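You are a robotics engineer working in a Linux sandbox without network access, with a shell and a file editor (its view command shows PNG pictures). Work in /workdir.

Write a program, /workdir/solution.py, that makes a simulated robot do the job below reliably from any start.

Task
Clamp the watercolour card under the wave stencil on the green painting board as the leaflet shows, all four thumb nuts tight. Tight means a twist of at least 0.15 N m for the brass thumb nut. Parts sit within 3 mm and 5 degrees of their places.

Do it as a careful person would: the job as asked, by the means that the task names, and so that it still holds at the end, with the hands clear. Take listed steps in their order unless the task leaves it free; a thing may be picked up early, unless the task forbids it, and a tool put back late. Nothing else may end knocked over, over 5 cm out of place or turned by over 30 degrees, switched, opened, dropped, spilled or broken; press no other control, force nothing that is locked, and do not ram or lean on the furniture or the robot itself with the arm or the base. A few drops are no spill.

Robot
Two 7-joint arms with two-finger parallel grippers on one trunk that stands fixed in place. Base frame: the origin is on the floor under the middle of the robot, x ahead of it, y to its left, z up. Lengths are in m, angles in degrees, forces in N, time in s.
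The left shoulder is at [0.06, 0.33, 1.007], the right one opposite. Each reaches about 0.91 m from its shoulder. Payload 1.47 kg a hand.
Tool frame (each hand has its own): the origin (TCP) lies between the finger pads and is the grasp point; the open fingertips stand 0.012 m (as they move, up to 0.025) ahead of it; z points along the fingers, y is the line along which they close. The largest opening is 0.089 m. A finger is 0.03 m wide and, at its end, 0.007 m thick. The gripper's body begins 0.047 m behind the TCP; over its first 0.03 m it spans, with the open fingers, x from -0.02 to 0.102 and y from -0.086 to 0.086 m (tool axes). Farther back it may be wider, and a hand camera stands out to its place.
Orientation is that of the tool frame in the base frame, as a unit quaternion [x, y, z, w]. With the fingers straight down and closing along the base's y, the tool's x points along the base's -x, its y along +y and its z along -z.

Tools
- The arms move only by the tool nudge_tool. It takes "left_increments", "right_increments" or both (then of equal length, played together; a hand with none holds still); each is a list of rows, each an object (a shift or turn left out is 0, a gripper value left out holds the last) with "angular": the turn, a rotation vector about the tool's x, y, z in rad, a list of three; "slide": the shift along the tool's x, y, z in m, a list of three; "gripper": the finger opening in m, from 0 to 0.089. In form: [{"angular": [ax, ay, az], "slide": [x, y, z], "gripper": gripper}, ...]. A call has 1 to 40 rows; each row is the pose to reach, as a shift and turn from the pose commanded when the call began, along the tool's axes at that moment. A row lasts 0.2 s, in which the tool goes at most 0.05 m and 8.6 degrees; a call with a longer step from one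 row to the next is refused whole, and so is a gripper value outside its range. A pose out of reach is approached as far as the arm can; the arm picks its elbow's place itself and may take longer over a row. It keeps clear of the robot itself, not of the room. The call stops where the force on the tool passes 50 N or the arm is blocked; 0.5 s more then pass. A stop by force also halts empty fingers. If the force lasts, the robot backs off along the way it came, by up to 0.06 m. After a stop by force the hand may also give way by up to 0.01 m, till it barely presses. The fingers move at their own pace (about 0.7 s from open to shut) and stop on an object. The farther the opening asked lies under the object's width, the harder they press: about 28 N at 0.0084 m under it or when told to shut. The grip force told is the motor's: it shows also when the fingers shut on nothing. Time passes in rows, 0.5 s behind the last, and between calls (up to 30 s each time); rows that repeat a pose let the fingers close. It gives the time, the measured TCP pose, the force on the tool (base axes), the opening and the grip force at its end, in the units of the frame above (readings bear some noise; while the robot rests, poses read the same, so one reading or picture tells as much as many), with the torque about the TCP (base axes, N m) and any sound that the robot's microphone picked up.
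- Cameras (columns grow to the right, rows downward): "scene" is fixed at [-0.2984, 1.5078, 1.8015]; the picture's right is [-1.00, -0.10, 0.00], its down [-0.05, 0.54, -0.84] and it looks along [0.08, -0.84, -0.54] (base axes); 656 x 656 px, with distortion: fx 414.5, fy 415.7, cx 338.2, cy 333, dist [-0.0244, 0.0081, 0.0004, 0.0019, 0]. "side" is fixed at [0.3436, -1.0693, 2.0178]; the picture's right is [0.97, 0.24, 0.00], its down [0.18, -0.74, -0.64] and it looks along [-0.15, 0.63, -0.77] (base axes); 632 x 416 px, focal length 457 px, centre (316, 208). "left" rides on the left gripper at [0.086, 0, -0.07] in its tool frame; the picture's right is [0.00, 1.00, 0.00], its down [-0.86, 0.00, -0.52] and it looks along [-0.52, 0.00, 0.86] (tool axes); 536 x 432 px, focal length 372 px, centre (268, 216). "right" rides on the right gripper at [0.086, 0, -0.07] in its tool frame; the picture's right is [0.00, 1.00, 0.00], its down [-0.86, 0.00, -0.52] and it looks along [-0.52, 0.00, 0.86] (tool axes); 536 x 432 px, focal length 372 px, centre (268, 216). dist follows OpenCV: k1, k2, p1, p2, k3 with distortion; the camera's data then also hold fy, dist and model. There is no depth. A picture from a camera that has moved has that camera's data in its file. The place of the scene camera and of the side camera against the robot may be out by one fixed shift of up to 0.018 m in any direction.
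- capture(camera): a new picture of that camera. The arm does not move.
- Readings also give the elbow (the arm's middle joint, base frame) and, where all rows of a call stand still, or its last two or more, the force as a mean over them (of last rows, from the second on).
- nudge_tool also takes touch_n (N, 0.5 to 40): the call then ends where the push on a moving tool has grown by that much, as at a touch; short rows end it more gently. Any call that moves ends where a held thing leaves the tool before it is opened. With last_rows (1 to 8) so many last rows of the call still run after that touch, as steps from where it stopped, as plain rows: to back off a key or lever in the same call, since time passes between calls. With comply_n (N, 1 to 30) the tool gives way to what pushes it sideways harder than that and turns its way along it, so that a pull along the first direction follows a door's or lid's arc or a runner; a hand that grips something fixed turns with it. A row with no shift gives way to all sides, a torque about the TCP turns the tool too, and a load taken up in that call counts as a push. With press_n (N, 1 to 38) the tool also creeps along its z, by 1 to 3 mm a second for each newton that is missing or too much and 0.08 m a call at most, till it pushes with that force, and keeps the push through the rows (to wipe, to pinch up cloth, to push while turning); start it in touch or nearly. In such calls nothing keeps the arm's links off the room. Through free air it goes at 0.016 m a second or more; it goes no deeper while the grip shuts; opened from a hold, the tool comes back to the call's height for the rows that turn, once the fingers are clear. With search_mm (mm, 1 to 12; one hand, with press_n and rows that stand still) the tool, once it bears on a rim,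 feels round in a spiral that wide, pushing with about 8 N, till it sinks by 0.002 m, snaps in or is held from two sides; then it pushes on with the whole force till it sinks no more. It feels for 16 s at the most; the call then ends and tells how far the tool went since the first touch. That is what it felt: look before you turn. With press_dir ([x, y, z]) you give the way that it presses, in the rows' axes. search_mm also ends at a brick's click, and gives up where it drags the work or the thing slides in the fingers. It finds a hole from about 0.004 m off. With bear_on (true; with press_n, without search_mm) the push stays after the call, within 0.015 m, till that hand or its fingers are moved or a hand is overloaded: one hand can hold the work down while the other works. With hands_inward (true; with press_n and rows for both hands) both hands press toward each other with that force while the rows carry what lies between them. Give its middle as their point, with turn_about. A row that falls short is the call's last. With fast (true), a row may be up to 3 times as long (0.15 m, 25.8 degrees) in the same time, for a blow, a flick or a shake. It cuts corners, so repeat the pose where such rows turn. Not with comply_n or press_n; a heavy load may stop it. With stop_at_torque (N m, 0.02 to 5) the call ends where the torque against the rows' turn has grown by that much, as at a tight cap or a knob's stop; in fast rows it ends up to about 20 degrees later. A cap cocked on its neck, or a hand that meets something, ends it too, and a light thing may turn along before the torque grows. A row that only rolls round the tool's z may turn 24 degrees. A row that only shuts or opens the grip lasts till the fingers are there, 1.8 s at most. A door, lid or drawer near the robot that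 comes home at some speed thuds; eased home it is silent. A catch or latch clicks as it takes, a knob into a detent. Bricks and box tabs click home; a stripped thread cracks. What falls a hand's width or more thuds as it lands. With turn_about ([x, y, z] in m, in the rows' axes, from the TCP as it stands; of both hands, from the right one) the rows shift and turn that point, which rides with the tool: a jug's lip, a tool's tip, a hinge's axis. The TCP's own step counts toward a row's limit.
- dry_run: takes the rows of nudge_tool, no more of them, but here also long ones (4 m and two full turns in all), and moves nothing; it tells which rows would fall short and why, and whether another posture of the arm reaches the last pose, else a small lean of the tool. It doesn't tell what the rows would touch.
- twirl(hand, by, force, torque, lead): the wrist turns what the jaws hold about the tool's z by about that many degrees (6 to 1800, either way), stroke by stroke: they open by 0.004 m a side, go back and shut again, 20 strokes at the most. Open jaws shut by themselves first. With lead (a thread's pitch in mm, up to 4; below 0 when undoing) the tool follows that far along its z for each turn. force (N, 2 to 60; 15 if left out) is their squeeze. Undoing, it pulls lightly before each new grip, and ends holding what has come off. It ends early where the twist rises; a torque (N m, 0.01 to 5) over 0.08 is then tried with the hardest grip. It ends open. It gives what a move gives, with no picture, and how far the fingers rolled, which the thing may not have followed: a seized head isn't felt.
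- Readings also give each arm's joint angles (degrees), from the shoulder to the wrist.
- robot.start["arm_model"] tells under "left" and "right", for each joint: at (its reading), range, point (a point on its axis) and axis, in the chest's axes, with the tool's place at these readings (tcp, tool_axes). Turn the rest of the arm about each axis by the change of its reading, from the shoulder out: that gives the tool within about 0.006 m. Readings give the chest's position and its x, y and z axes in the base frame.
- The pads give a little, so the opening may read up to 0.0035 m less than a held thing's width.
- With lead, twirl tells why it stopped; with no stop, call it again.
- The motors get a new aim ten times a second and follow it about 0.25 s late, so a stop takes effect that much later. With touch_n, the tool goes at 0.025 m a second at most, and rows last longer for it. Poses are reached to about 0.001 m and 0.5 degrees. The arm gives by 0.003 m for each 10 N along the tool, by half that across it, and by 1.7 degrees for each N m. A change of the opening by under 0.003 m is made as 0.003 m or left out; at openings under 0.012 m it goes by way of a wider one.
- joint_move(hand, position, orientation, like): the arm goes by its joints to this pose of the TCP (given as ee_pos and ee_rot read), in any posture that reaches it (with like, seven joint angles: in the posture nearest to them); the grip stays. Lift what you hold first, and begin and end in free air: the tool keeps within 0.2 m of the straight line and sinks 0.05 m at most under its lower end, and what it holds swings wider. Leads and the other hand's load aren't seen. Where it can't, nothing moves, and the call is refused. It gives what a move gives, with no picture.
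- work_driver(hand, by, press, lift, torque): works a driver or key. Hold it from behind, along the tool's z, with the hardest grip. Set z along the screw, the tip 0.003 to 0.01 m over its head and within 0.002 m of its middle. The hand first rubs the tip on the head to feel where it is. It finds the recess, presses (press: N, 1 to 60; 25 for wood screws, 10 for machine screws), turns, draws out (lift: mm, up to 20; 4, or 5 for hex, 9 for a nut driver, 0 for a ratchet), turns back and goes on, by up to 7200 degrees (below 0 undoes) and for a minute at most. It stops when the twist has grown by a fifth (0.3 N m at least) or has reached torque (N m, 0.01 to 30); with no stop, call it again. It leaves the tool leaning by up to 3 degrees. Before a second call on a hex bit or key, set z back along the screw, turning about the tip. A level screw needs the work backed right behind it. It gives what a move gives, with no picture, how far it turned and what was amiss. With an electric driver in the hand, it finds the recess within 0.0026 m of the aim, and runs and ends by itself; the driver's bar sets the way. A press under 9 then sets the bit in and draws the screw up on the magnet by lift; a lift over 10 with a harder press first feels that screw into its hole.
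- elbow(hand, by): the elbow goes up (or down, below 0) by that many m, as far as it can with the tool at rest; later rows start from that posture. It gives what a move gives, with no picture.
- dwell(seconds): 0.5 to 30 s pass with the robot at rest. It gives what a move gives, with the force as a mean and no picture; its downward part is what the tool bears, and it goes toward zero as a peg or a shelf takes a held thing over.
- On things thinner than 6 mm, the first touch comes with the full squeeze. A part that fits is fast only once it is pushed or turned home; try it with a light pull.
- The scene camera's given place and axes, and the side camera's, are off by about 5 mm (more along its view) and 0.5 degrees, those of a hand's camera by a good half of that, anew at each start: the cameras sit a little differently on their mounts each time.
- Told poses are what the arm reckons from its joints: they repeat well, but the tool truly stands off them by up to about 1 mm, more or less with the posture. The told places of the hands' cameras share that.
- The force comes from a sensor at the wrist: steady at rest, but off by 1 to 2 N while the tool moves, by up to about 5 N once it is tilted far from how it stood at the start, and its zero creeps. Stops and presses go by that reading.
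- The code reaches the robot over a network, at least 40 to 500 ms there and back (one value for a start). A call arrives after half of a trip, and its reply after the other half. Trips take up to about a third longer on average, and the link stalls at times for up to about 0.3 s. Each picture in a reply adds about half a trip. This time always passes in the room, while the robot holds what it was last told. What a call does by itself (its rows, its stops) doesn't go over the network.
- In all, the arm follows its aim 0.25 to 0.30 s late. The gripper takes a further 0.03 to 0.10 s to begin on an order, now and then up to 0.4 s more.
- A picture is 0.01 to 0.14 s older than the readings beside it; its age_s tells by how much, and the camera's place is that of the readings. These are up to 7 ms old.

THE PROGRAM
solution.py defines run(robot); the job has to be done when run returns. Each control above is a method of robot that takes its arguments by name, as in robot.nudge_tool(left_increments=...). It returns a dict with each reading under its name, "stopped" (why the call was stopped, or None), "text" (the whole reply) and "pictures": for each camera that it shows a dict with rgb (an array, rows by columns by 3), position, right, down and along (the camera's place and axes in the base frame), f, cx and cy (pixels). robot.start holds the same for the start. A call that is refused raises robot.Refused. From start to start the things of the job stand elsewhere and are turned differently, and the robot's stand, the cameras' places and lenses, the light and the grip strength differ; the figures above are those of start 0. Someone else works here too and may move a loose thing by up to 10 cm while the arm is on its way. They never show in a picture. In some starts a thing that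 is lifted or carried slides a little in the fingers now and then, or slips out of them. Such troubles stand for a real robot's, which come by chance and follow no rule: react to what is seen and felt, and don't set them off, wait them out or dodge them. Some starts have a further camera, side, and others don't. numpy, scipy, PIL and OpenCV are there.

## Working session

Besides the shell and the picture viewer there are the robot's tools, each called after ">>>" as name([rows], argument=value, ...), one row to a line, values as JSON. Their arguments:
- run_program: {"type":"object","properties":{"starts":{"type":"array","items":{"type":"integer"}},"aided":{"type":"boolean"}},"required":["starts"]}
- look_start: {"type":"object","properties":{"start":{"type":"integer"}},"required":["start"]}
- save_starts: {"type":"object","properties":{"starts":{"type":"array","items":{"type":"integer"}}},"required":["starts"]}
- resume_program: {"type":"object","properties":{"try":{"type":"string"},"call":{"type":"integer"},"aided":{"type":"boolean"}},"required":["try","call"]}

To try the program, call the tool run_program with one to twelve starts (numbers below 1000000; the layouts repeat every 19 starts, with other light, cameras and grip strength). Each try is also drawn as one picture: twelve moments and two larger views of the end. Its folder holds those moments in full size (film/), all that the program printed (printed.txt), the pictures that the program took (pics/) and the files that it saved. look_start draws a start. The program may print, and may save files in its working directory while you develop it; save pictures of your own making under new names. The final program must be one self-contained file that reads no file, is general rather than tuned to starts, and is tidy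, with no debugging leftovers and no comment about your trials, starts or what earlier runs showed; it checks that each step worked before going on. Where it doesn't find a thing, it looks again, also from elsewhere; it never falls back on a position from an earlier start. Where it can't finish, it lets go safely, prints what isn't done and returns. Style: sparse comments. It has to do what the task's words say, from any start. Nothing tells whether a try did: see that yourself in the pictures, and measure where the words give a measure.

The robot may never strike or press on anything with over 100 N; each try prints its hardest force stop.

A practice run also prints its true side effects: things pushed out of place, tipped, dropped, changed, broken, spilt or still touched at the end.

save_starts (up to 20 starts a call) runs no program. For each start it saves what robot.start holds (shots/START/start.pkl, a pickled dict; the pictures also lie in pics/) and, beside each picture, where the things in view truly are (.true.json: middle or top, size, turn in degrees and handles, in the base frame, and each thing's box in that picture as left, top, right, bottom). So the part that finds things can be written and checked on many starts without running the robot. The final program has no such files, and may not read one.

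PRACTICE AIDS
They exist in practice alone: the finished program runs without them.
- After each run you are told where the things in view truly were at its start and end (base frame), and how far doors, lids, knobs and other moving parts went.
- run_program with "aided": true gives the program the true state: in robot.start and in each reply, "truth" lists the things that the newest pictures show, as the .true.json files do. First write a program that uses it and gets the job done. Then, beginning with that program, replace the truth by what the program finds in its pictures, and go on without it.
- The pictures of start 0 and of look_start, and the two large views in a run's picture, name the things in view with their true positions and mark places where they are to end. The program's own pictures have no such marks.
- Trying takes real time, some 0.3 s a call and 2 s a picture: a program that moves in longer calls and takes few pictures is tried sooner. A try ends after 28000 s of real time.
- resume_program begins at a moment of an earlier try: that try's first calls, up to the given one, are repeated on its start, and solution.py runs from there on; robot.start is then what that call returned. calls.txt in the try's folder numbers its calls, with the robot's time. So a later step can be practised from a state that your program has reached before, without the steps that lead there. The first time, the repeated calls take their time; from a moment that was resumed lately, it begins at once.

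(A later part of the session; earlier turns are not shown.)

```bash
cd /workdir && cat src/base.py && cat src/plan.py
```

```text
from collections import namedtuple
from contextlib import suppress
from itertools import product

import cv2
import numpy as np
from scipy import fft
from scipy.ndimage import gaussian_filter1d
from scipy.optimize import least_squares
from scipy.spatial.transform import Rotation

UP = np.array([0.0, 0.0, 1.0])


def unit(v):
    v = np.asarray(v, float)
    return v / np.linalg.norm(v, axis=-1, keepdims=True)


def heading(deg):
    return np.array([np.cos(np.radians(deg)), np.sin(np.radians(deg)), 0.0])


def circle(radius, count):
    return radius * np.array([heading(a) for a in np.arange(count) * 360 / count])


def bearing(v):
    return np.degrees(np.arctan2(v[1], v[0]))


def wrap(deg, period=360):
    return (deg + period / 2) % period - period / 2


def turn(axis, deg):
    return Rotation.from_rotvec(unit(axis) * np.radians(deg)).as_matrix()


def at_height(p, z):
    return np.array([p[0], p[1], z])


def angle(R):
    return np.degrees(np.arccos(np.clip((np.trace(R, axis1=-2, axis2=-1) - 1) / 2, -1, 1)))


def swivel(a, b, share=1.0):
    """The shortest turn from direction a to direction b, or a share of it."""
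    axis = np.cross(a, b) + [1e-9, 0, 0]
    return turn(axis, share * np.degrees(np.arctan2(np.linalg.norm(axis), a @ b)))


def tool_down(yaw, lean=0.0):
    """Fingers down, the camera looking toward yaw; lean swings the fingers that way."""
    return turn(UP, yaw) @ turn([0, -1, 0], lean) @ np.diag([-1.0, 1.0, -1.0])


def fingertip(width):
    """How far the fingertips stand ahead of the TCP at this opening."""
    return np.interp(width, (0, 0.018, 0.026, 0.04, 0.06, 0.089), (0.0246, 0.0256, 0.0252, 0.0244, 0.0214, 0.0125))


def hand_points(closed, opened, pad=0.0):
    """Points on the hand, in the tool frame; the fingers sweep between two openings."""
    points = []
    for back, thick in ((0, 0.007), (0.006, 0.008), (0.014, 0.011), (0.025, 0.015), (0.045, 0.025)):
        points += [(x * (0.015 + pad), side * y, fingertip(closed) - back) for x in np.linspace(-1, 1, 7)
                   for y in (closed / 2, opened / 2, opened / 2 + thick + pad) for side in (-1, 1)]
    span = 0.064 + 0.27 * opened
    points += [(x, y * span, z) for x, z in ((-0.022, -0.045), (0.022, -0.045), (-0.04, -0.08), (0.04, -0.08))
               for y in np.linspace(-1, 1, 7)]
    points += [(x, y, z) for x, z in ((0.07, -0.042), (0.108, -0.042), (0.12, -0.08)) for y in (-0.05, 0, 0.05)]
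    points += [point - back * UP for point in circle(0.055, 8) for back in (0.12, 0.18, 0.25)]
    return np.array(points)


class Arm:
    def __init__(self, robot, hand):
        self.robot, self.hand = robot, hand
        model = robot.start["arm_model"][hand]
        chest = np.array(robot.start["chest position"])
        self.at, self.range = np.array(model["at"]), np.array(model["range"])
        self.points, self.axes = chest + model["point"], unit(model["axis"])
        self.tcp, self.tcp_axes = chest + model["tcp"], np.array(model["tool_axes"]).T
        self.shoulder = self.points[0]
        self.side = np.sign(self.shoulder[1])
        self.mount, self.grey, self.held = np.zeros(6), None, None
        self.read(robot.start)

    def read(self, reply):
        self.reply = reply
        self.p = np.array(reply[self.hand + "_ee_pos"])
        self.R = Rotation.from_quat(reply[self.hand + "_ee_rot"]).as_matrix()
        self.q = np.array(reply[self.hand + "_joint angles"])
        self.width = reply[self.hand + "_gripper_width"]
        return reply["stopped"]

    def forward(self, q):
        R, t, axes, points = np.eye(3), np.zeros(3), [], []
        turns = Rotation.from_rotvec(self.axes * np.radians(q - self.at)[:, None]).as_matrix()
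        for axis, point, T in zip(self.axes, self.points, turns):
            axes.append(R @ axis)
            points.append(R @ point + t)
            R, t = R @ T, t + R @ (point - T @ point)
        p = R @ self.tcp + t
        return p, R @ self.tcp_axes, np.vstack([np.cross(axes, p - points).T, np.transpose(axes)])

    def slack(self, p, R):
        """How much farther the arm could stretch at these poses."""
        v = self.shoulder - (p - 0.247 * R[..., 2])
        along = (v * R[..., 2]).sum(-1)
        return 0.649 - np.hypot(along, np.sqrt(((v * v).sum(-1) - along**2).clip(0)) - 0.076)

    def drawn_in(self, p, R):
        """The point, moved toward the shoulder as far as the reach requires."""
        for _ in range(60):
            if self.slack(p, R) < 0.008:
                p = p + 0.005 * unit(at_height(self.shoulder - p, 0))
        return p

    def posture(self, p, R):
        """Joint angles with the elbow up, or None."""
        if self.slack(p, R) < 0.004:
            return None
        azimuth = bearing(p - 0.247 * R[:, 2] - self.shoulder)
        q = np.array([azimuth * self.axes[0, 2], 20, 0, 100, 0, 60, 0.0])
        free = [0, 1, 3, 4, 5, 6]
        for _ in range(40):
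            p1, R1, J = self.forward(q)
            error = np.r_[p - p1, Rotation.from_matrix(R @ R1.T).as_rotvec()]
            if np.abs(error).max() < 1e-4:
                q = wrap(q)
                inside = (q > self.range[:, 0] + 5) & (q < self.range[:, 1] - 5)
                return q if inside.all() else None
            J = J[:, free]
            step = np.degrees(np.linalg.solve(J.T @ J + 1e-4 * np.eye(6), J.T @ error))
            q[free] += step / max(1, np.abs(step).max() / 30)
        return None

    def rows(self, rows, **options):
        return self.read(self.robot.nudge_tool(**{self.hand + "_increments": rows}, **options))

    def slide(self, p, R=None, grip=None, step=0.04, hold=1, **options):
        """Go straight to a pose."""
        shift = self.R.T @ (p - self.p)
        spin = np.zeros(3) if R is None else Rotation.from_matrix(self.R.T @ R).as_rotvec()
        n = int(np.ceil(max(np.linalg.norm(shift) / step, np.linalg.norm(spin) / 0.13, 1)))
        n = min(n, 40 - hold)
        rows = [{"slide": (shift * k / n).tolist(), "angular": (spin * k / n).tolist()}
                for k in [*range(1, n + 1)] + [n] * hold]
        if grip is not None:
            rows[0]["gripper"] = float(grip)
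        return self.rows(rows, **options)

    def grip(self, width):
        return self.rows([{"gripper": float(width)}] * 2)

    def path(self, start, q, count=25):
        """Tool poses on the way from above the present pose to a posture, the joints turning evenly."""
        shares = np.linspace(0, 1, count)
        places, turns, _ = map(np.array, zip(*(self.forward(self.q + t * (q - self.q)) for t in shares)))
        return places + np.outer(1 - shares, start - places[0]), turns

    def follow(self, q):
        places, turns = self.path(self.p, q)
        pace = max(np.linalg.norm(np.diff(places, axis=0), axis=1).max() / 0.04,
                   angle(turns[:-1] @ turns[1:].transpose(0, 2, 1)).max() / 7)
        places, turns = (poses[1:] for poses in self.path(self.p, q, int(24 * pace) + 3))
        for first in range(0, len(places), 22):
            rows = [{"slide": (self.R.T @ (p - self.p)).tolist(),
                     "angular": Rotation.from_matrix(self.R.T @ R).as_rotvec().tolist()}
                    for p, R in zip(places[first:first + 22], turns[first:first + 22])]
            stopped = self.rows(rows)
            if stopped:
                return stopped
        return None

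    def raise_elbow(self):
        if abs(self.q[2]) > 12:
            self.read(self.robot.elbow(hand=self.hand, by=0.2))

    def swing(self, p, R, q):
        orientation = Rotation.from_matrix(R).as_quat().tolist()
        return self.read(self.robot.joint_move(hand=self.hand, position=p.tolist(), orientation=orientation,
                                               like=q.tolist()))


HOVER = 0.06
STUD_REACH = 0.71
TURN_RADIUS = 0.12
SCOOP_OPENING = 0.036

# height and width of the gripped band, the fingertips' depth past it, turns about the part, shifts along the pads
GRIPS = {
    NUT: (0.0095, 0.025, 0.007, range(0, 360, 10), (0, 0.004, 0.008)),
    BAR: (0.005, 0.018, 0.0032, (90, 270), (0, 0.015, 0.03, 0.045)),
    STENCIL: (0.012, 0.016, 0.0075, range(0, 360, 15), (0,)),
}
# extra opening, room to spare beside the fingers, cost
MARGINS = ((0.018, 0.003, 0), (0.012, 0.002, 1), (0.008, 0.0005, 3))

Grasp = namedtuple("Grasp", "arm p R opening cost")


def tool_for(held, goal):
    """The tool pose that brings a held thing to the goal."""
    R = goal.R @ held.R.T
    return goal.p - R @ held.p, R


def on_edge(held):
    return abs(held.R[1, 2]) > 0.7


def squared(held):
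    """A held part as the pads square it up and centre it."""
    if held.shape is BAR:
        along = unit(held.R[:, 1] * [1, 0, 1])
        top = Y if on_edge(held) else np.cross(Y, along) * np.sign(along[0])
        held = held.turned(np.column_stack([np.cross(along, top), along, top]) @ held.R.T)
    elif not on_edge(held):
        held = held.turned(swivel(held.R[:, 2], unit(held.R[:, 2] * [1, 0, 1])))
        if held.shape is NUT:
            held = held.turned(swivel(held.R[:, 0], Y))
    return held.moved(-held.middle[1] * Y, np.eye(3))


def hand_at(p, R, points):
    return p[..., None, :] + points @ np.swapaxes(R, -1, -2)


def reaches(arm, p, R, *offsets):
    return all(arm.posture(p + offset, R) is not None for offset in (0, *offsets))


def stud_distance(arm, stud):
    return np.linalg.norm((stud - arm.shoulder)[..., :2], axis=-1)


def grip_poses(part, square):
    """Tool poses on a part with their costs; square ones hold a nut as it is screwed on."""
    height, _, depth, yaws, shifts = GRIPS[part.shape]
    frames, leans = [(part.R, 0)], range(-30, 31, 10)
    if part.shape is NUT:
        leans, shifts = ([0], shifts[:2]) if square else (range(-180, 180, 10), shifts)
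    elif part.shape is BAR and not square:
        frames = [(part.R @ turn(Y, side + roll), (roll / 10) ** 2 + 8 * (side % 180 > 0))
                  for side in (0, 90, 180, 270) for roll in range(-32, 33, 8)]
    steps = np.array([(side * shift, rise, 0.8 * i * i + 500 * rise) for i, shift in enumerate(shifts)
                      for side in {1, -1 if shift else 1} for rise in (0, 0.002, 0.004, 0.006)])
    places, turns, costs = [], [], []
    for (frame, extra), yaw, lean in product(frames, yaws, leans):
        R = frame @ tool_down(yaw, lean)
        tilt = np.degrees(np.arccos(np.clip(-R[2, 2], -1, 1)))
        if tilt < 42:
            corner = 0 if part.shape is NUT else 0.015 * abs(np.tan(np.radians(lean)))
            along = frame @ heading(yaw) if part.shape is BAR else R[:, 0]
            tips = steps[:, :1] * along + (depth - corner - steps[:, 1:2] - fingertip(0.02)) * R[:, 2]
            # the hand can lean far with its camera on top, but little with the camera below
            unrighted = max(0, abs(wrap(lean + 20)) - 40) * (part.shape is NUT)
            places.append(part.world(height * UP) + tips)
            turns += [R] * len(steps)
            costs.append(steps[:, 2] + extra + (tilt / 15) ** 2 + min(abs(lean), 60) / 20 + unrighted / 4)
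    if not places:
        return np.zeros((0, 3)), np.zeros((0, 3, 3)), np.zeros(0)
    return np.concatenate(places), np.array(turns), np.concatenate(costs)


def seat_pose(scene, arm, held, seat, spare=0.0):
    """The tool pose that puts the held part on its seat with some reach to spare, or None."""
    goal = scene.on_board(seat)
    if held.shape is NUT:
        R = tool_down(bearing(goal.p - arm.shoulder) - 25)
        square = held.R[2, 2] < -np.cos(np.radians(9)) and stud_distance(arm, goal.p) < STUD_REACH + 0.006 - spare
        return (goal.p - R @ held.p, R) if square else None
    width = GRIPS[held.shape][1]
    hand = hand_points(width, width + 0.012)
    poses = [tool_for(held, way) for way in (goal, goal.turned(turn(UP, 180)))]
    for p, R in sorted(poses, key=lambda pose: angle(arm.R.T @ pose[1]) - 3000 * min(arm.slack(*pose), 0.06)):
        if R[2, 2] < -0.75 and arm.slack(p + 0.04 * UP, R) > 0.005 + 2 * spare and reaches(arm, p, R, 0.04 * UP):
            if scene.clearance(hand_at(p + 0.003 * UP, R, hand)) > 0.001 + spare / 4:
                return p, R
    return None


def plan_grasp(scene, arms, part, seat=None, avoid=(), skip=None):
    """The cheapest grasp with room for the hand; given a seat, one that can also put the part there."""
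    places, turns, costs = grip_poses(part, seat is not None)
    width, options = GRIPS[part.shape][1], []
    tips = np.array(patch((-0.015, 0.015), (-width / 2, width / 2), fingertip(width)))
    clear = scene.clearance(hand_at(places, turns, tips), skip or part) > 0.0012
    for arm in arms:
        slack = np.minimum(arm.slack(places, turns), arm.slack(places - 0.028 * turns[..., 2], turns))
        extra = angle(arm.R.T @ turns) / 250 + (slack < 0.015) + 3 * np.linalg.norm(part.p - arm.shoulder)
        for R in avoid:
            extra += 4 * (angle(R.T @ turns) < 25)
        options += [(costs[i] + extra[i] + price, i, arm, width + gap, pad)
                    for i in np.flatnonzero(clear & (slack > 0.007)) for gap, pad, price in MARGINS]
    if part.shape is NUT and seat is not None:
        options = [o for o in options if stud_distance(o[2], scene.on_board(seat).p) < STUD_REACH]
    hands = {width + gap: hand_points(width, width + gap, pad) for gap, pad, _ in MARGINS}
    options.sort(key=lambda option: option[0])
    for start in range(0, min(len(options), 9000), 150):
        batch = options[start:start + 150]
        points = np.array([hand_at(places[i], turns[i], hands[opening]) for _, i, _, opening, _ in batch])
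        for (cost, i, arm, opening, _), gap in zip(batch, scene.clearance(points, skip or part)):
            p, R = places[i], turns[i]
            if gap > 0.0012 and (seat is None or seat_pose(scene, arm, squared(part.seen_from(p, R)), seat, 0.006)):
                if reaches(arm, p, R, -0.028 * R[:, 2]):
                    return Grasp(arm, p, R, opening, cost)
    return None


def choose_part(scene, arms, parts, seat):
    """The handiest part, and its seat unless it is better laid flat and taken anew first."""
    options = []
    for part, (goal, price) in product(parts, ((seat, 0), (None, 4))):
        plan = plan_grasp(scene, arms, part, goal)
        if plan:
            options.append((plan.cost + price + 30 * max(0, 0.5 - part.score), part, goal))
    return min(options, key=lambda option: option[0])[1:] if options else (None, None)


def free_spots(scene, shape):
    """Level places on the fitted stencil and on the parts' plate that have room for a part."""
    bases = [(scene.on_board(part), 0.04, 0.05) for part in scene.fitted if part.shape is STENCIL]
    bases += [(scene.fixtures[PLATE], 0.055, 0.055)] if PLATE in scene.fixtures else []
    for base, dx, dy in bases:
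        for x, y, yaw in product((-dx, 0, dx), (-dy, 0, dy), (0, 90) if shape is BAR else (0,)):
            spot = Thing(shape, base.world([x, y, base.shape.size[2]]), turn(UP, base.yaw + yaw))
            top = spot.outline[spot.outline[:, 2] > spot.p[2] + 0.009]
            if np.ptp(scene.support(top)) < 0.001 and scene.clearance(top) > 0.006:
                yield spot


def plan_set_down(scene, arm, spot):
    """The tool pose that best lays the held part on the spot, an upturned nut on its rim: (cost, p, R) or None."""
    held, options, rolls = arm.held, [], [np.eye(3)]
    hand = hand_points(arm.width, arm.width + 0.012, 0.002)
    if held.shape is BAR and on_edge(held):
        hand, rolls = np.vstack([hand, hand_points(0.022, 0.06) - 0.008 * UP]), (turn(Y, -90), turn(Y, 90))
    elif held.shape is NUT and held.R[2, 2] > 0.7:
        rolls = (turn(X, -90), turn(X, 90))
    for yaw, roll in product(range(0, 360, 30 if held.shape is NUT else 180), rolls):
        flat = turn(UP, yaw) @ spot.R @ roll @ held.R.T
        lean = max(1, np.degrees(np.arccos(np.clip(-flat[2, 2], -1, 1))))
        for limit in {min(lean, limit) for limit in range(5, 66, 10)}:
            R = swivel(flat[:, 2], -UP, 1 - limit / lean) @ flat
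            part, fingers = held.moved(np.zeros(3), R), hand @ R.T
            bottom = part.outline[:, 2].min()
            drop = max(0, bottom - fingers[:, 2].min() + 0.001)
            p = at_height(spot.p - part.middle, spot.p[2] - bottom + drop)
            if arm.slack(p + 0.04 * UP, R) > 0.008:
                askew = (lean - limit) / 10 + 3 * (lean - limit > 40)
                options.append((askew + 500 * drop + angle(arm.R.T @ R) / 250, p, R))
    for cost, p, R in sorted(options, key=lambda option: option[0]):
        if scene.clearance(hand_at(p + 0.001 * UP, R, hand)) > 0.0015 and reaches(arm, p, R, 0.04 * UP):
            return cost, p, R
    return None


def plan_clearing(scene, arms, part):
    """The shift that takes a hemmed-in part to where it is best grasped, or None."""
    waist, options = np.array([at_height(point, part.p[2] + 0.004) for point in part.outline]), []
    gap = min(scene.clearance(waist, part), 0.003) - 0.001
    for shift in np.vstack([circle(0.02, 12), circle(0.04, 12)]):
        moved, swept = part.moved(shift, np.eye(3)), waist + np.linspace(0 * shift, shift, 8)[:, None]
        if scene.lies_level(moved) and scene.clearance(swept, part).min() > gap:
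            plan = plan_grasp(scene, arms, moved, skip=part)
            if plan:
                options.append((plan.cost + 20 * np.linalg.norm(shift), shift))
    return min(options, key=lambda option: option[0])[1] if options else None


def plan_drag(scene, arms):
    """The shortest shift of the board that lets a hand turn above every stud."""
    board, leaflet = scene.board, scene.fixtures.get(LEAFLET)
    shifts = plan_grid((-0.15, -0.1), (0.0201, 0.1001), 0, 0.005).reshape(-1, 3).round(4)
    studs = board.world(STUDS) + shifts[:, None]
    spare = np.where(shifts.any(1), 0.008, 0)
    fine = np.min([stud_distance(arm, studs) for arm in arms], 0).max(1) < STUD_REACH - 0.002 - spare
    if leaflet:
        rim = circle(TURN_RADIUS, 18) + 0.105 * UP
        fine &= leaflet.distance(studs[:, :, None] + rim).min((1, 2)) > 0.004 + spare
    outline = np.concatenate([board.outline - z * UP for z in (0.006, 0.014)])
    cost = np.linalg.norm(shifts, axis=1)
    for thing in [*scene.fixtures.values(), *scene.loose]:
        gaps = np.min([thing.distance(outline + share * shifts[:, None]).min(1) for share in (0.5, 1)], 0)
        cost += (gaps < min(0.006, thing.distance(outline).min() - 0.001)) * (0.1 - 10 * gaps.clip(None, 0))
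    return shifts[fine][cost[fine].argmin()] if fine.any() else None


def slanted(way, normal, slope, flip):
    """Fingers pointing that way along a plane and down into it, with the pads one above the other."""
    x = flip * np.cross(normal, way)
    z = turn(np.cross(normal, way), slope) @ way
    return np.column_stack([x, np.cross(z, x), z])


def plan_card_lay(scene, arm, held):
    """The tool pose that stands the held card's far edge in the recess, leaning over it, or None."""
    axis, options = np.abs(held.R[2, :2]).argmax(), []
    half, ahead = CARD.size[axis] / 2, held.R[:, axis] * np.sign(held.R[2, axis])
    for side, flip, slope in product((-1, 1), (-1, 1), (35, 42, 50)):
        way = side * scene.board.R[:, axis]
        R = slanted(way, UP, slope, flip) @ swivel(ahead, UP)
        p = scene.board.world(0.016 * UP) + (half - 0.002) * way - R @ (held.middle + half * ahead)
        q = arm.posture(p, R)
        if q is not None and reaches(arm, p, R, 0.05 * UP) and arm.slack(p + 0.05 * UP, R) > 0.008:
            gap = scene.clearance(hand_at(p, R, hand_points(0.002, 0.07)))
            if gap > 0.001:
                awkward = np.abs(q - arm.q).max() / 100 + max(0, 12 - abs(q[5])) / 3
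                options.append((slope / 3 + awkward - 300 * min(gap, 0.006), p, R))
    return min(options, key=lambda option: option[0])[1:] if options else None


def scoop_poses(card):
    """Ways to slip one finger under an edge of the card: cost, tool pose, and the card as it will be held."""
    normal = card.R[:, 2]
    for axis, side, flip, shift, skew in product((0, 1), (-1, 1), (-1, 1), np.linspace(-0.42, 0.42, 7), (0, -35, 35)):
        inward = side * card.R[:, axis]
        way = turn(normal, skew) @ inward
        edge = card.middle - CARD.size[axis] / 2 * inward + shift * CARD.size[1 - axis] * card.R[:, 1 - axis]
        squared_up = card.seen_from(edge, slanted(way, normal, 0, flip))
        for slope, depth in product(range(15, 56, 10), (0.024, 0.018, 0.013) + (0.009,) * (not skew)):
            if depth * np.tan(np.radians(slope)) < SCOOP_OPENING - 0.009:
                R = slanted(way, normal, slope, flip)
                bite = np.array([-0.015 * flip * np.sign(skew), 0, fingertip(SCOOP_OPENING) - depth])
                p = edge - R @ bite + flip * (SCOOP_OPENING / 2 - 0.0035) * R[:, 1]
                cost = slope / 15 - 200 * depth + 4 * abs(shift) + axis + abs(skew) / 12
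                yield cost, p, R, squared_up.moved(bite - 0.001 * UP, np.eye(3))


def plan_scoop(scene, arms, card):
    """The cheapest scoop after which the card can be laid: the grasp and the held card, or None."""
    hand, options = hand_points(SCOOP_OPENING, SCOOP_OPENING), []
    for (cost, p, R, held), arm in product(scoop_poses(card), arms):
        if arm.slack(p, R) > 0.006:
            gap = scene.clearance(hand_at(p - np.outer((0, 0.015, 0.04), R[:, 2]), R, hand), card).min()
            if gap > 0.001:
                cost += 3 * stud_distance(arm, p) - 600 * min(gap, 0.005)
                options.append((Grasp(arm, p, R, SCOOP_OPENING, cost), held))
    for grasp, held in sorted(options, key=lambda option: option[0].cost):
        arm, p, R = grasp[:3]
        if reaches(arm, p, R, -0.04 * R[:, 2]) and plan_card_lay(scene, arm, held):
            return grasp, held
    return None
```

```bash
cd /workdir && sed -n 1,340p src/job.py
```

```text
SURVEY = {"right": ((0.56, -0.42), (0.72, -0.36), (0.72, -0.12), (0.56, -0.18), (0.58, 0.02)),
          "left": ((0.58, 0.4), (0.7, 0.24), (0.56, 0.22), (0.62, 0.04))}
SEATS = ([Thing(STENCIL, 0.018 * UP, np.eye(3))]
         + [Thing(BAR, (x, 0, 0.02), np.eye(3)) for x in (-0.068, 0.068)]
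         + [Thing(NUT, stud + 0.03 * UP, np.eye(3)) for stud in STUDS])
CARD_SEAT = Thing(CARD, 0.016 * UP, np.eye(3))
NAMES = {STENCIL: "the stencil", BAR: "a clamp bar", NUT: "a thumb nut"}
HELD_SPREADS = {NUT: (0.0006, 0.0015, 0.001, 4, 0, 0), BAR: (0.0005, 0.002, 0.0015, 2.5, 0, 0.3),
                STENCIL: (0.0015, 0.0015, 0.001, 1, 1, 1.5)}
CARD_GRIP = 0.088
PITCH = 1.0
TIGHT = 0.22


class Lost(Exception):
    """A thing is not where it was thought to be."""


class Unfinished(Exception):
    pass


class Job:
    def __init__(self, robot):
        self.robot, self.scene = robot, Scene()
        self.arms = [Arm(robot, "right"), Arm(robot, "left")]
        self.surveys, self.rest_leeway = 0, 0.044
        self.card_laid, self.tight = False, []

    # Moving

    def travel(self, arm, p, R):
        """Swing to a pose, rising as far as the way requires."""
        points = hand_points(arm.width, arm.width)[::2]
        if arm.held:
            points = np.vstack([points, arm.held.outline])
        ends = [self.scene.clearance(hand_at(*pose, points)) for pose in ((arm.p, arm.R), (p, R))]
        arm.raise_elbow()
        routes = []
        for rise in (0, 0.03, 0.06, 0.1, 0.15, 0.22):
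            level = max(min(arm.p[2], p[2]) + rise, 0 if self.scene.board else 1.03)
            start = arm.drawn_in(at_height(arm.p, level), arm.R) if level > arm.p[2] else arm.p
            end = arm.drawn_in(at_height(p, level), R) if level > p[2] else p
            q = arm.posture(end, R)
            if q is not None:
                gap = self.scene.clearance(hand_at(*arm.path(start, q), points)).min()
                routes.append((gap, start, end, q))
                if gap > min(0.025, min(ends) - 0.003):
                    break
        if not routes:
            raise Lost
        _, start, end, q = max(routes, key=lambda route: route[0])
        if start is not arm.p:
            arm.slide(start, hold=0)
            self.check_hold(arm)
        arm.follow(q)
        self.check_hold(arm)
        if np.linalg.norm(arm.p - end) > 0.02 or angle(arm.R.T @ R) > 6:
            arm.swing(end, R, q)
            self.check_hold(arm)
        arm.slide(p, R)
        self.check_hold(arm)
        if np.linalg.norm(arm.p - p) > 0.01:
            raise Lost

    def go(self, arm, p, R):
        if np.linalg.norm(p - arm.p) < 0.03 and angle(arm.R.T @ R) < 15:
            arm.slide(p, R)
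            self.check_hold(arm)
        else:
            self.travel(arm, p, R)

    def park(self, arm):
        place = np.array([0.4, 0.5 * arm.side, 1.08])
        if np.linalg.norm(arm.p - place) > 0.03:
            self.travel(arm, place, arm.R if arm.held and reaches(arm, place, arm.R) else tool_down(180))

    def make_way(self, arm):
        for other in self.arms:
            if other is not arm:
                self.park(other)

    def nearest_arm(self, point):
        """The arm that best reaches a point, with the other one out of its way."""
        arm = min(self.arms, key=lambda arm: stud_distance(arm, point))
        self.make_way(arm)
        return arm

    def check_hold(self, arm):
        if arm.held and arm.width < 0.4 * arm.held.shape.size.min():
            arm.held = None
            raise Lost

    def let_go(self, arm, opening, back=0.05):
        arm.grip(opening)
        arm.held = None
        arm.slide(arm.drawn_in(arm.p - back * arm.R[:, 2], arm.R), step=0.025)

    # Looking

    def look(self, arm):
        picture = self.robot.capture(camera=arm.hand)["pictures"][arm.hand]
        view = View(arm, picture, arm.p, arm.R, arm.width)
        if arm.held:
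            if arm.held.shape in GRIPS:
                self.refit_held(arm, view)
            view.hide(arm.held.moved(arm.p, arm.R).outline)
        return view

    def refit_held(self, arm, view):
        """Follow a part that slides or pivots between the pads."""
        spread = HELD_SPREADS[arm.held.shape]
        fit = refine(arm.held.moved(arm.p, arm.R), [view], spread, prior=0.003)
        if fit.score < 0.52:
            held, pads, down = squared(arm.held), 0.02 * UP, -arm.R[2] * [1, 0, 1]
            for pivot, slide in product((-24, -16, -8, 0, 8, 16, 24), (0, 0.004, 0.008, 0.012)):
                R = turn(Y, pivot)
                way = held.moved(pads - R @ pads + slide * down, R).moved(arm.p, arm.R)
                way = refine(way, [view], spread, prior=0.003)
                way.score -= 0.04
                fit = best([fit, way])
        if fit.shape is NUT:
            flipped = Thing(NUT, fit.world(2 * GRIPS[NUT][0] * UP), fit.R @ turn(Y, 180))
            flipped = refine(flipped, [view], spread, prior=0.003)
            if likelihood(flipped, [view]) > likelihood(fit, [view]) + 0.12:
                fit = flipped
        if fit.score > 0.36:
            arm.held = fit.seen_from(arm.p, arm.R)

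    def view_from(self, arm, point, turned, distance, lean=0):
        """Look at a point; turned is the camera's heading, counted from straight outward."""
        R = tool_down(bearing(point - arm.shoulder) + turned, lean)
        p = point - R @ ([0.086, 0, -0.07] + distance * unit([-0.4, 0, 1]))
        self.travel(arm, arm.drawn_in(p, R), R)
        return self.look(arm)

    def sweep(self, arm):
        self.make_way(arm)
        if not arm.held:
            arm.grip(0.089)
        shift = np.array([0, 0.04, -0.04])[self.surveys % 3]
        views = []
        for x, y in SURVEY[arm.hand]:
            R = tool_down(180, -31)
            self.travel(arm, arm.drawn_in(np.array([x - abs(shift) / 2, y + shift, 1.06]), R), R)
            views.append(self.look(arm))
        if arm.grey is None:
            arm.grey = table_grey(views)
        return views

    def calibrate(self):
        """Fit each hand camera's mount to the board's frame line."""
        for _ in range(3):
            self.scene.board, sweeps = None, {arm: self.sweep(arm) for arm in self.arms}
            self.surveys += 1
            if self.scene.find_board(sweeps[self.arms[0]], True) or self.scene.find_board(sweeps[self.arms[1]], True):
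                board = self.scene.board
                for arm, views in sweeps.items():
                    arm.mount = fit_board(board, views, (10, 5, 3, 2), True).mount
                self.scene.find_fixtures(sum(sweeps.values(), []))
                for arm, views in sweeps.items():
                    self.make_way(arm)
                    close = [self.view_from(arm, board.middle, *how)
                             for how in ((180, 0.24, -15), (80, 0.21), (-80, 0.22))]
                    fit = fit_board(board, views + close, (12, 6, 3, 2, 2), True)
                    if fit.score < 0.7:
                        break
                    arm.mount, self.scene.board = fit.mount, fit
                else:
                    return self.take_stock(sum(sweeps.values(), []))
        raise Unfinished("the painting board was not found")

    def survey(self):
        free = [arm for arm in self.arms if not arm.held or arm.held.shape in (BAR, NUT)]
        views = sum((self.sweep(arm) for arm in free), [])
        self.surveys += 1
        self.scene.find_board(views)
        self.take_stock(views, (0.004, 0.02))

    def take_stock(self, views, heights=(0.004,)):
        scene = self.scene
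        scene.find_fixtures(views)
        in_use = scene.fitted + [arm.held for arm in self.arms if arm.held]
        if not (self.card_laid or in_use or STANDING_CARD in scene.fixtures):
            if scene.find_card(views, WORK_AREA):
                return
        scene.loose = []
        for shape in (STENCIL, BAR, NUT):
            count = sum(seat.shape is shape for seat in SEATS) - sum(part.shape is shape for part in in_use)
            if count:
                scene.loose += scene.find(shape, views, WORK_AREA, count, (0.016,) if shape is STENCIL else heights)

    def refit_board(self, *views):
        """A wide search can mistake a ruler tick for the frame line, so it has to be clearly better."""
        near, far = (fit_board(self.scene.board, views, reaches) for reaches in ((5, 3, 2), (12, 6, 3, 2)))
        board = far if far.score > near.score + 0.04 else near
        if board.score < 0.35:
            raise Lost
        self.scene.board = board

    def refit_part(self, part, view):
        scene = self.scene
        reach = 0.025 + part.shape.size.max() * 0.6
        height = part.p[2] - TABLE
        found = scene.find(part.shape, part.views + [view], around(part.middle, reach), 2, (height,))
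        fit = min(found, key=lambda thing: np.linalg.norm(thing.middle - part.middle), default=None)
        if fit and np.linalg.norm(fit.middle - part.middle) < 0.025:
            if fit.tilt < 1:
                fit = refine(fit, [view], (0.0007, 0.0007, 0, 0, 0, 0.3), (1.0,), 0.005)
            if rating(fit, [view]) > LEAST_SCORE[part.shape]:
                part.p, part.R, part.score, part.views = fit.p, fit.R, fit.score, part.views + [view]
                return
        raise Lost

    # Taking and putting down

    def grasp(self, part, seat=None):
        """Close a hand on the part; None if no grasp will do."""
        arms, avoid, looks = self.arms, [], 0
        while len(avoid) < 4:
            plan = plan_grasp(self.scene, arms, part, seat, avoid)
            if plan is None:
                return None
            arm, p, R = plan[:3]
            hover = arm.drawn_in(p - HOVER * R[:, 2], R)
            arrived = looks and np.linalg.norm(arm.p - hover) < 0.012 and angle(arm.R.T @ R) < 12
            self.make_way(arm)
            if not arrived:
                self.go(arm, hover, R)
                if looks < 3:
                    arm.grip(0.07)
                    self.refit_part(part, self.look(arm))
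                    looks += 1
                    continue
            arm.slide(p - 0.028 * R[:, 2], R, grip=plan.opening, step=0.012, hold=2)
            arm.slide(p, R, step=0.002, touch_n=4)
            if np.linalg.norm(arm.p - p) < 0.004:
                if arm.reply["stopped"]:
                    arm.slide(arm.p - 0.002 * R[:, 2])
                arm.grip(0)
                if self.note_hold(arm, part):
                    return arm
            self.let_go(arm, plan.opening, HOVER)
            part.views, looks = [], 0
            if plan.opening < GRIPS[part.shape][1] + MARGINS[0][0]:
                self.draw_clear(part)
            avoid.append(R)
        raise Lost

    def drag(self, thing, shift, spin, force):
        """Drag a thing under the closed fingertips."""
        arm = self.nearest_arm(thing.p)
        p = thing.world(thing.shape.size * UP) + fingertip(0) * UP
        ways = [tool_down(bearing(p - arm.shoulder) - 120 + yaw) for yaw in sorted(range(-180, 180, 20), key=abs)]
        hand = hand_points(0, 0, 0.002)
        R = max(ways, key=lambda R: min(self.scene.clearance(hand_at(p + 0.004 * UP, R, hand), thing), 0.0035))
        arm.grip(0)
        self.travel(arm, p + 0.03 * UP, R)
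        arm.slide(p + 0.008 * UP, R)
        arm.slide(p - 0.004 * UP, R, step=0.001, touch_n=2)
        rows = [{"slide": (t * arm.R.T @ at_height(shift, 0)).tolist(), "angular": [0, 0, t * np.radians(spin)]}
                for t in np.r_[np.zeros(4), np.linspace(0, 1, 24), 1, 1]]
        arm.rows(rows, press_n=force)
        self.let_go(arm, 0, 0.04)

    def draw_clear(self, part):
        """Drag a hemmed-in part to where the fingers have room."""
        shift = plan_clearing(self.scene, self.arms, part) if part.shape is not STENCIL and part.tilt < 1 else None
        if shift is not None:
            self.drag(part, shift, 0, 6)
            part.p, part.views = part.p + shift, []
        return shift is not None

    def note_hold(self, arm, part):
        held, width = part.seen_from(arm.p, arm.R), GRIPS[part.shape][1]
        if not 0.009 < arm.width < width + 0.002:
            return False
        narrow = arm.width < 0.8 * width
        if narrow or part.shape is BAR:
            axis = held.R[:, 2 if narrow else 0]
            held = held.turned(swivel(axis, Y * np.sign(axis[1])))
        arm.held = squared(held)
        return True

    def pick_up(self, part, seat=None):
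        arm = self.grasp(part, seat)
        if arm:
            self.scene.loose.remove(part)
            arm.slide(arm.drawn_in(arm.p + 0.05 * UP, arm.R), step=0.015)
            self.check_hold(arm)
            self.look(arm)
        return arm

    def set_down(self, arm, seat=None):
        """Lay the held part flat where it can be taken anew for its seat."""
        options = []
        for spot in free_spots(self.scene, arm.held.shape):
            pose = plan_set_down(self.scene, arm, spot)
            if pose:
                again = plan_grasp(self.scene, self.arms, spot, seat) if seat else None
                options.append((pose[0] + (again.cost if again else 20), *pose[1:], spot))
        if not options:
            raise Unfinished("there is no room to lay a part down")
        _, p, R, spot = min(options, key=lambda option: option[0])
        self.travel(arm, p + 0.04 * UP, R)
        arm.slide(p + 0.008 * UP, R, step=0.012)
        arm.slide(p - 0.001 * UP, R, step=0.001, touch_n=3)
        if arm.held.shape is BAR and on_edge(arm.held):
            self.topple(arm, spot)
        self.let_go(arm, arm.width + 0.012)
        spot.score = 0.5
        self.scene.loose.append(spot)
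        return spot

    def topple(self, arm, spot):
        """Pull over a bar that stands on its edge, with a fingertip on the far side of its top."""
        R = swivel(arm.R[:, 2], -UP) @ arm.R
        top = at_height(arm.held.moved(arm.p, arm.R).middle, spot.p[2] + BAR.size[0] + fingertip(0.022))
        arm.grip(0.022)
        arm.slide(top + 0.007 * UP, R, step=0.01)
        arm.slide(top + 0.007 * UP - 0.0095 * R[:, 1], R)
        arm.slide(arm.p - 0.01 * UP, step=0.001, touch_n=2)
        self.press_down(arm, [{"slide": [0, y, 0]} for y in np.r_[0, 0, 0, np.linspace(0, 0.015, 15)]], 4)
        spot.p = at_height(top + 0.008 * R[:, 1], spot.p[2])

    # The card

    def card_grip(self, arm, card, leans):
        foot = card.world(0.012 * UP) - 0.012 * UP
        outward = card.R[:, 1] * np.sign(card.R[:, 1] @ (foot - arm.shoulder))
        for lean, flip in product(leans, (90, -90)):
            tip = turn(np.cross(outward, UP), lean)
            R = tip @ tool_down(bearing(outward) + flip)
            p = foot + CARD_GRIP * tip[:, 2] if lean < 5 else card.world(0.116 * UP)
            if arm.slack(p + 0.025 * UP, R) > 0.006 and reaches(arm, p, R, 0.025 * UP):
                return p, R
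        return None
```

```bash
cd /workdir && sed -n 340,680p src/job.py
```

```text
    def take_card(self):
        scene = self.scene
        for _ in range(3):
            card = scene.fixtures.get(STANDING_CARD)
            if card is None:
                raise Lost
            arm = self.nearest_arm(card.p)
            leans = (0, 1.5, 3, 10, 15, 20) if self.rest_leeway > 0.003 else (0, 1.5, 3)
            pose = self.card_grip(arm, card, leans)
            if pose is None:
                raise Unfinished("the card is out of reach")
            p, R = pose
            self.travel(arm, arm.drawn_in(at_height(p, TABLE + 0.178), R), R)
            fit = refine(card, [self.look(arm)], (0.0005, 0.002, 0, 1, 0, 0.7), prior=0.01)
            if fit.score < 0.3:
                raise Lost
            p, R = self.card_grip(arm, fit, leans) or pose
            arm.slide(p - (TABLE + 0.152 - p[2]) * R[:, 2], R, grip=0.04, step=0.012, hold=2)
            if arm.slide(p, R, step=0.002, touch_n=4):
                self.let_go(arm, 0.04)
                raise Lost
            if R[2, 2] > -0.995:
                self.draw_rest_nearer(arm, fit)
                continue
            arm.grip(0)
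            if arm.width < 0.001:
                self.let_go(arm, 0.04)
                raise Lost
            middle = fit.seen_from(arm.p, arm.R).middle * [1, 0, 1]
            arm.held = Thing(CARD, middle - 0.001 * Y, np.column_stack([UP, X, Y]))
            del scene.fixtures[STANDING_CARD]
            arm.slide(arm.p - 0.025 * arm.R[:, 2], step=0.005, hold=0)
            arm.slide(arm.drawn_in(arm.p + 0.045 * UP, arm.R), step=0.02)
            self.check_hold(arm)
            return arm
        raise Lost

    def draw_rest_nearer(self, arm, card):
        """With the fingers loosely round the card, draw its rest into reach."""
        need = min(stud_distance(arm, card.p) - 0.71, 0.035, self.rest_leeway)
        start, play = arm.p, 0.016
        arm.grip(0.014)
        arm.slide(start + (need + play) * unit(at_height(-arm.R[:, 2], 0)), step=0.002, touch_n=12)
        self.rest_leeway -= max(0, np.linalg.norm(arm.p - start) - play)
        self.let_go(arm, 0.04)
        self.survey()

    def above_recess(self, arm, rise):
        """Carry the card to this height over the pose in which it is laid, and return that pose."""
        pose = plan_card_lay(self.scene, arm, arm.held)
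        if pose is None:
            raise Unfinished("the card cannot be laid on the board")
        p, R = pose
        self.go(arm, arm.drawn_in(p + rise * UP, R), R)
        return pose

    def lay_card(self, arm):
        self.make_way(arm)
        self.above_recess(arm, 0.1)
        self.refit_board(self.look(arm))
        arm.slide(*self.above_recess(arm, 0.035), step=0.002, touch_n=3)
        self.check_hold(arm)
        arm.rows([{"gripper": width} for width in (0.02, 0.04, 0.06, 0.07)])
        arm.held = None
        arm.slide(arm.p - 0.055 * arm.R[:, 2], step=0.01, hold=0)
        arm.slide(arm.drawn_in(arm.p + 0.06 * UP, arm.R))
        self.scene.fixtures[CARD] = self.scene.on_board(CARD_SEAT)

    def see_card(self):
        """Look closely at the card where it was laid or last seen."""
        scene = self.scene
        card = scene.fixtures[CARD]
        arm = self.nearest_arm(card.p)
        arm.grip(0.089)
        views = [self.view_from(arm, card.middle, turned, 0.25) for turned in (-80, 80)]
        if scene.board.distance(card.middle) < 0.01:
            self.refit_board(*views)
        card = scene.fixtures[CARD] = refine(card, views, (0.002, 0.002, 0.0005, 0.5, 0.5, 1.5))
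        if card.score < 0.6 and not scene.find_card(views, around(card.p, 0.2)):
            raise Lost
        return scene.fixtures[CARD]

    def scoop_card(self, card):
        """Take up a card that lies propped on something; None if no edge of it can be had."""
        plan = plan_scoop(self.scene, self.arms, card)
        if plan is None:
            return None
        (arm, p, R, opening, _), held = plan
        self.make_way(arm)
        arm.grip(opening)
        self.travel(arm, p - 0.04 * R[:, 2], R)
        fit = refine(card, [self.look(arm)], (0.001, 0.001, 0.001, 0.3, 0.3, 0.3), prior=0.01)
        if fit.score < 0.3:
            raise Lost
        arm.slide(p + fit.middle - card.middle, R, step=0.002, touch_n=3)
        arm.rows([{"gripper": width} for width in (0.028, 0.02, 0.012, 0, 0)])
        arm.held = held
        del self.scene.fixtures[CARD]
        arm.slide(arm.drawn_in(arm.p + 0.08 * UP, arm.R), step=0.006, hold=3)
        self.check_hold(arm)
        return arm

    def fit_card(self):
        scene = self.scene
        arm = next((arm for arm in self.arms if arm.held), None)
        if arm is None and CARD not in scene.fixtures:
            arm = self.take_card()
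        for force in (3, 6, 9, 12, 12, 12):
            if arm:
                self.lay_card(arm)
            card = self.see_card()
            shift = np.linalg.norm(card.middle - scene.on_board(CARD_SEAT).middle)
            spin = max(abs(wrap(card.yaw - scene.board.yaw, 180)), card.tilt)
            if shift < (0.002 if force < 9 else 0.0025) and spin < 1.5:
                del scene.fixtures[CARD]
                self.card_laid = True
                return
            arm = None if shift < 0.04 and card.tilt < 4 and spin < 25 else self.scoop_card(card)
            if arm is None:
                if scene.support(card.middle[None])[0] < scene.board.p[2] + 0.017 or shift > 0.14:
                    raise Unfinished("the card lies where it cannot be taken up")
                self.drag(card, scene.board.p - card.middle, wrap(card.yaw - scene.board.yaw, 180), force)
                scene.fixtures[CARD] = scene.on_board(CARD_SEAT)
        raise Lost

    # The stencil, the bars and the nuts

    def line_up(self, arm, seat):
        """Bring the held part just above the studs and return the tool pose at its seat, or None."""
        self.make_way(arm)
        rise = (STUD_TOP - seat.p[2]) * UP
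        pose = seat_pose(self.scene, arm, arm.held, seat)
        if pose:
            self.go(arm, pose[0] + rise + 0.018 * UP, pose[1])
            view = self.look(arm)
            if seat.shape is not STENCIL:
                self.refit_board(view)
            pose = seat_pose(self.scene, arm, arm.held, seat)
        if pose:
            self.go(arm, pose[0] + rise + 0.004 * UP, pose[1])
            arm.slide(pose[0] + rise + 0.003 * UP, pose[1])
            self.check_hold(arm)
        return pose

    def press_down(self, arm, rows, force, **options):
        arm.rows(rows, press_n=force, press_dir=(arm.R.T @ -UP).tolist(), **options)
        self.check_hold(arm)

    def lower_over_studs(self, arm, seat, p, R):
        arm.slide(p - 0.002 * UP, R, step=0.001, touch_n=3)
        self.check_hold(arm)
        on_top = p[2] + STUD_TOP - seat.p[2] - 0.004
        if arm.p[2] > on_top:
            self.press_down(arm, [{}] * 5, 5, search_mm=3)
        if p[2] + 0.0015 < arm.p[2] < on_top:
            self.press_down(arm, [{}] * 8, 6)
        if arm.p[2] > p[2] + 0.004:
            return False
        self.let_go(arm, arm.width + 0.012, 0.07)
        return True

    def start_thread(self, arm, p, R, search):
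        """Turn the nut on by most of a turn; it has caught if it then resists a light pull."""
        arm.slide(p + 0.002 * UP, R, step=0.001, touch_n=3)
        if search:
            self.press_down(arm, [{}] * 5, 5, search_mm=3)
        stroke = [{"angular": [0, 0, a]} for a in np.radians(np.arange(1, 38) * 8.0)]
        self.press_down(arm, stroke, 3, turn_about=(arm.held.p * [1, 1, 0]).tolist())
        place = arm.p
        stopped = arm.slide(place + 0.005 * UP, step=0.001, touch_n=3)
        self.check_hold(arm)
        if not stopped or arm.p[2] > place[2] + 0.0015:
            return False
        arm.slide(place)
        arm.grip(0.035)
        nut, arm.held = arm.held.moved(arm.p, arm.R), None
        arm.slide(at_height(nut.p, self.scene.board.p[2] + STUD_TOP + 0.028))
        return True

    def tighten(self, arm, seat):
        """Turn the nut between the open fingers till the twist is reached."""
        lowest, stopped = self.scene.on_board(seat).p[2] + 0.0285, ""
        for _ in range(4):
            lead = float(np.clip(200 * (arm.p[2] - lowest), 0.05, PITCH))
            stopped = arm.read(self.robot.twirl(hand=arm.hand, by=1800, lead=lead, torque=TIGHT)) or ""
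            if "torque asked" in stopped or "nothing" in stopped:
                break
            # the hand drifts up or down from stroke to stroke
            height = np.clip(arm.p[2], lowest, lowest + 0.005)
            if height != arm.p[2]:
                arm.slide(at_height(arm.p, height))
        self.let_go(arm, 0.04, 0.07)
        if "torque asked" not in stopped:
            raise Lost

    def screw_down(self, seat):
        """Tighten a nut that is on its stud already."""
        arm = self.nearest_arm(self.scene.on_board(seat).p)
        R = tool_down(bearing(self.scene.on_board(seat).p - arm.shoulder) - 25)
        arm.grip(0.06)
        self.travel(arm, arm.drawn_in(self.scene.on_board(seat).p + 0.065 * UP, R), R)
        self.refit_board(self.look(arm))
        p = self.scene.on_board(seat).p + 0.032 * UP
        arm.slide(p + 0.025 * UP, R, grip=0.036, hold=2)
        if arm.slide(p, R, step=0.002, touch_n=4):
            self.let_go(arm, 0.04)
            raise Lost
        self.tighten(arm, seat)

    def check_seated(self, seat):
        """Look whether the part sits on its seat; if not, it counts as loose again."""
        scene = self.scene
        arm = min(self.arms, key=lambda arm: np.linalg.norm(arm.p - scene.board.p))
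        self.make_way(arm)
        arm.grip(0.089)
        for turned in (-80, 80, 180):
            view = self.view_from(arm, (scene.board.middle + scene.on_board(seat).middle) / 2, turned, 0.25)
            self.refit_board(view)
            goal = scene.on_board(seat)
            fit = refine(goal, [view], (0.001, 0.001, 0.001, 0, 0, 0.5), prior=0.003)
            if fit.score > 0.4 and colour_share(fit, [view]) > 0.4 and np.linalg.norm(fit.p - goal.p) < 0.003:
                return fit
        scene.fitted.remove(seat)
        raise Lost

    def put_on(self, seat):
        scene = self.scene
        arm = next((arm for arm in self.arms if arm.held), None)
        part, misses = None, 0
        for _ in range(7):
            if arm is None:
                parts = [part] if part else [thing for thing in scene.loose if thing.shape is seat.shape]
                part, goal = choose_part(scene, self.arms, parts, seat)
                if part is None and any(map(self.draw_clear, parts)):
                    continue
                arm = part and (self.pick_up(part, goal) or self.pick_up(part))
                if arm is None:
                    raise Lost
            pose = self.line_up(arm, seat)
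            if pose is None:
                if seat.shape is STENCIL:
                    raise Unfinished("the stencil cannot be brought over the board")
                arm, part = None, self.set_down(arm, seat)
            elif seat.shape is NUT and self.start_thread(arm, *pose, search=misses > 0):
                return self.tighten(arm, seat)
            elif seat.shape is not NUT and self.lower_over_studs(arm, seat, *pose):
                return None
            else:
                arm.slide(arm.drawn_in(arm.p + 0.03 * UP, arm.R), step=0.008)
                misses += 1
                if misses > (1 if seat.shape is STENCIL else 3):
                    break
        raise Lost

    def fit_part(self, seat):
        scene = self.scene
        if seat not in scene.fitted:
            started = [nut for nut in scene.loose if nut.shape is seat.shape is NUT
                       and np.linalg.norm((nut.middle - scene.on_board(seat).p)[:2]) < 0.006]
            if started:
                self.screw_down(seat)
                scene.loose.remove(started[0])
            else:
                self.put_on(seat)
            scene.fitted.append(seat)
        self.check_seated(seat)

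    def bring_board_into_reach(self):
        """Draw the board by the stencil's knob."""
        scene = self.scene
        for _ in range(3):
            shift = plan_drag(scene, self.arms)
            if shift is None or not shift.any():
                return
            stencil = scene.on_board(scene.fitted.pop(0))
            scene.loose.append(stencil)
            try:
                arm = self.grasp(stencil)
            finally:
                scene.loose.remove(stencil)
                scene.fitted.insert(0, SEATS[0])
            if arm is None:
                return
            start, arm.held = arm.p, None
            arm.slide(arm.p + shift, step=0.005, touch_n=20)
            scene.board.p += at_height(arm.p - start, 0)
            self.let_go(arm, 0.034)
            self.refit_board(self.view_from(arm, scene.board.middle, -80, 0.28))

    def step(self, action, *arguments):
        """Try a step, taking stock anew whenever something has gone astray."""
        for attempt in range(5):
            try:
                if attempt:
                    self.survey()
                return action(*arguments)
            except (Lost, self.robot.Refused):
                pass
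        raise Unfinished("a part could not be found or fitted")

    def work(self):
        self.calibrate()
        if not self.card_laid:
            self.step(self.fit_card)
        for seat in SEATS:
            if seat not in self.scene.fitted:
                if seat.shape is not STENCIL:
                    self.step(self.bring_board_into_reach)
                self.step(self.fit_part, seat)
        # each nut takes some load off the others
        for seat in SEATS[3:]:
            self.step(self.bring_board_into_reach)
            self.step(self.screw_down, seat)
            self.tight.append(seat)

    def left_to_do(self):
        left = [] if self.card_laid else ["laying the card"]
        left += [f"fitting {NAMES[seat.shape]}" for seat in SEATS if seat not in self.scene.fitted]
        return left + [f"making sure that {4 - len(self.tight)} of the four thumb nuts are tight"]

    def finish(self):
        for arm in self.arms:
            with suppress(Lost, self.robot.Refused):
                if arm.held:
                    arm.slide(at_height(arm.p, TABLE + 0.02), step=0.01, touch_n=3)
                    self.let_go(arm, arm.width + 0.012)
                self.park(arm)


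def run(robot):
    job = Job(robot)
    try:
        job.work()
    except (Unfinished, Lost, robot.Refused) as trouble:
        print(f"Stopped: {str(trouble) or 'a move fell short'}. Not done: {', '.join(job.left_to_do())}.")
    job.finish()
```

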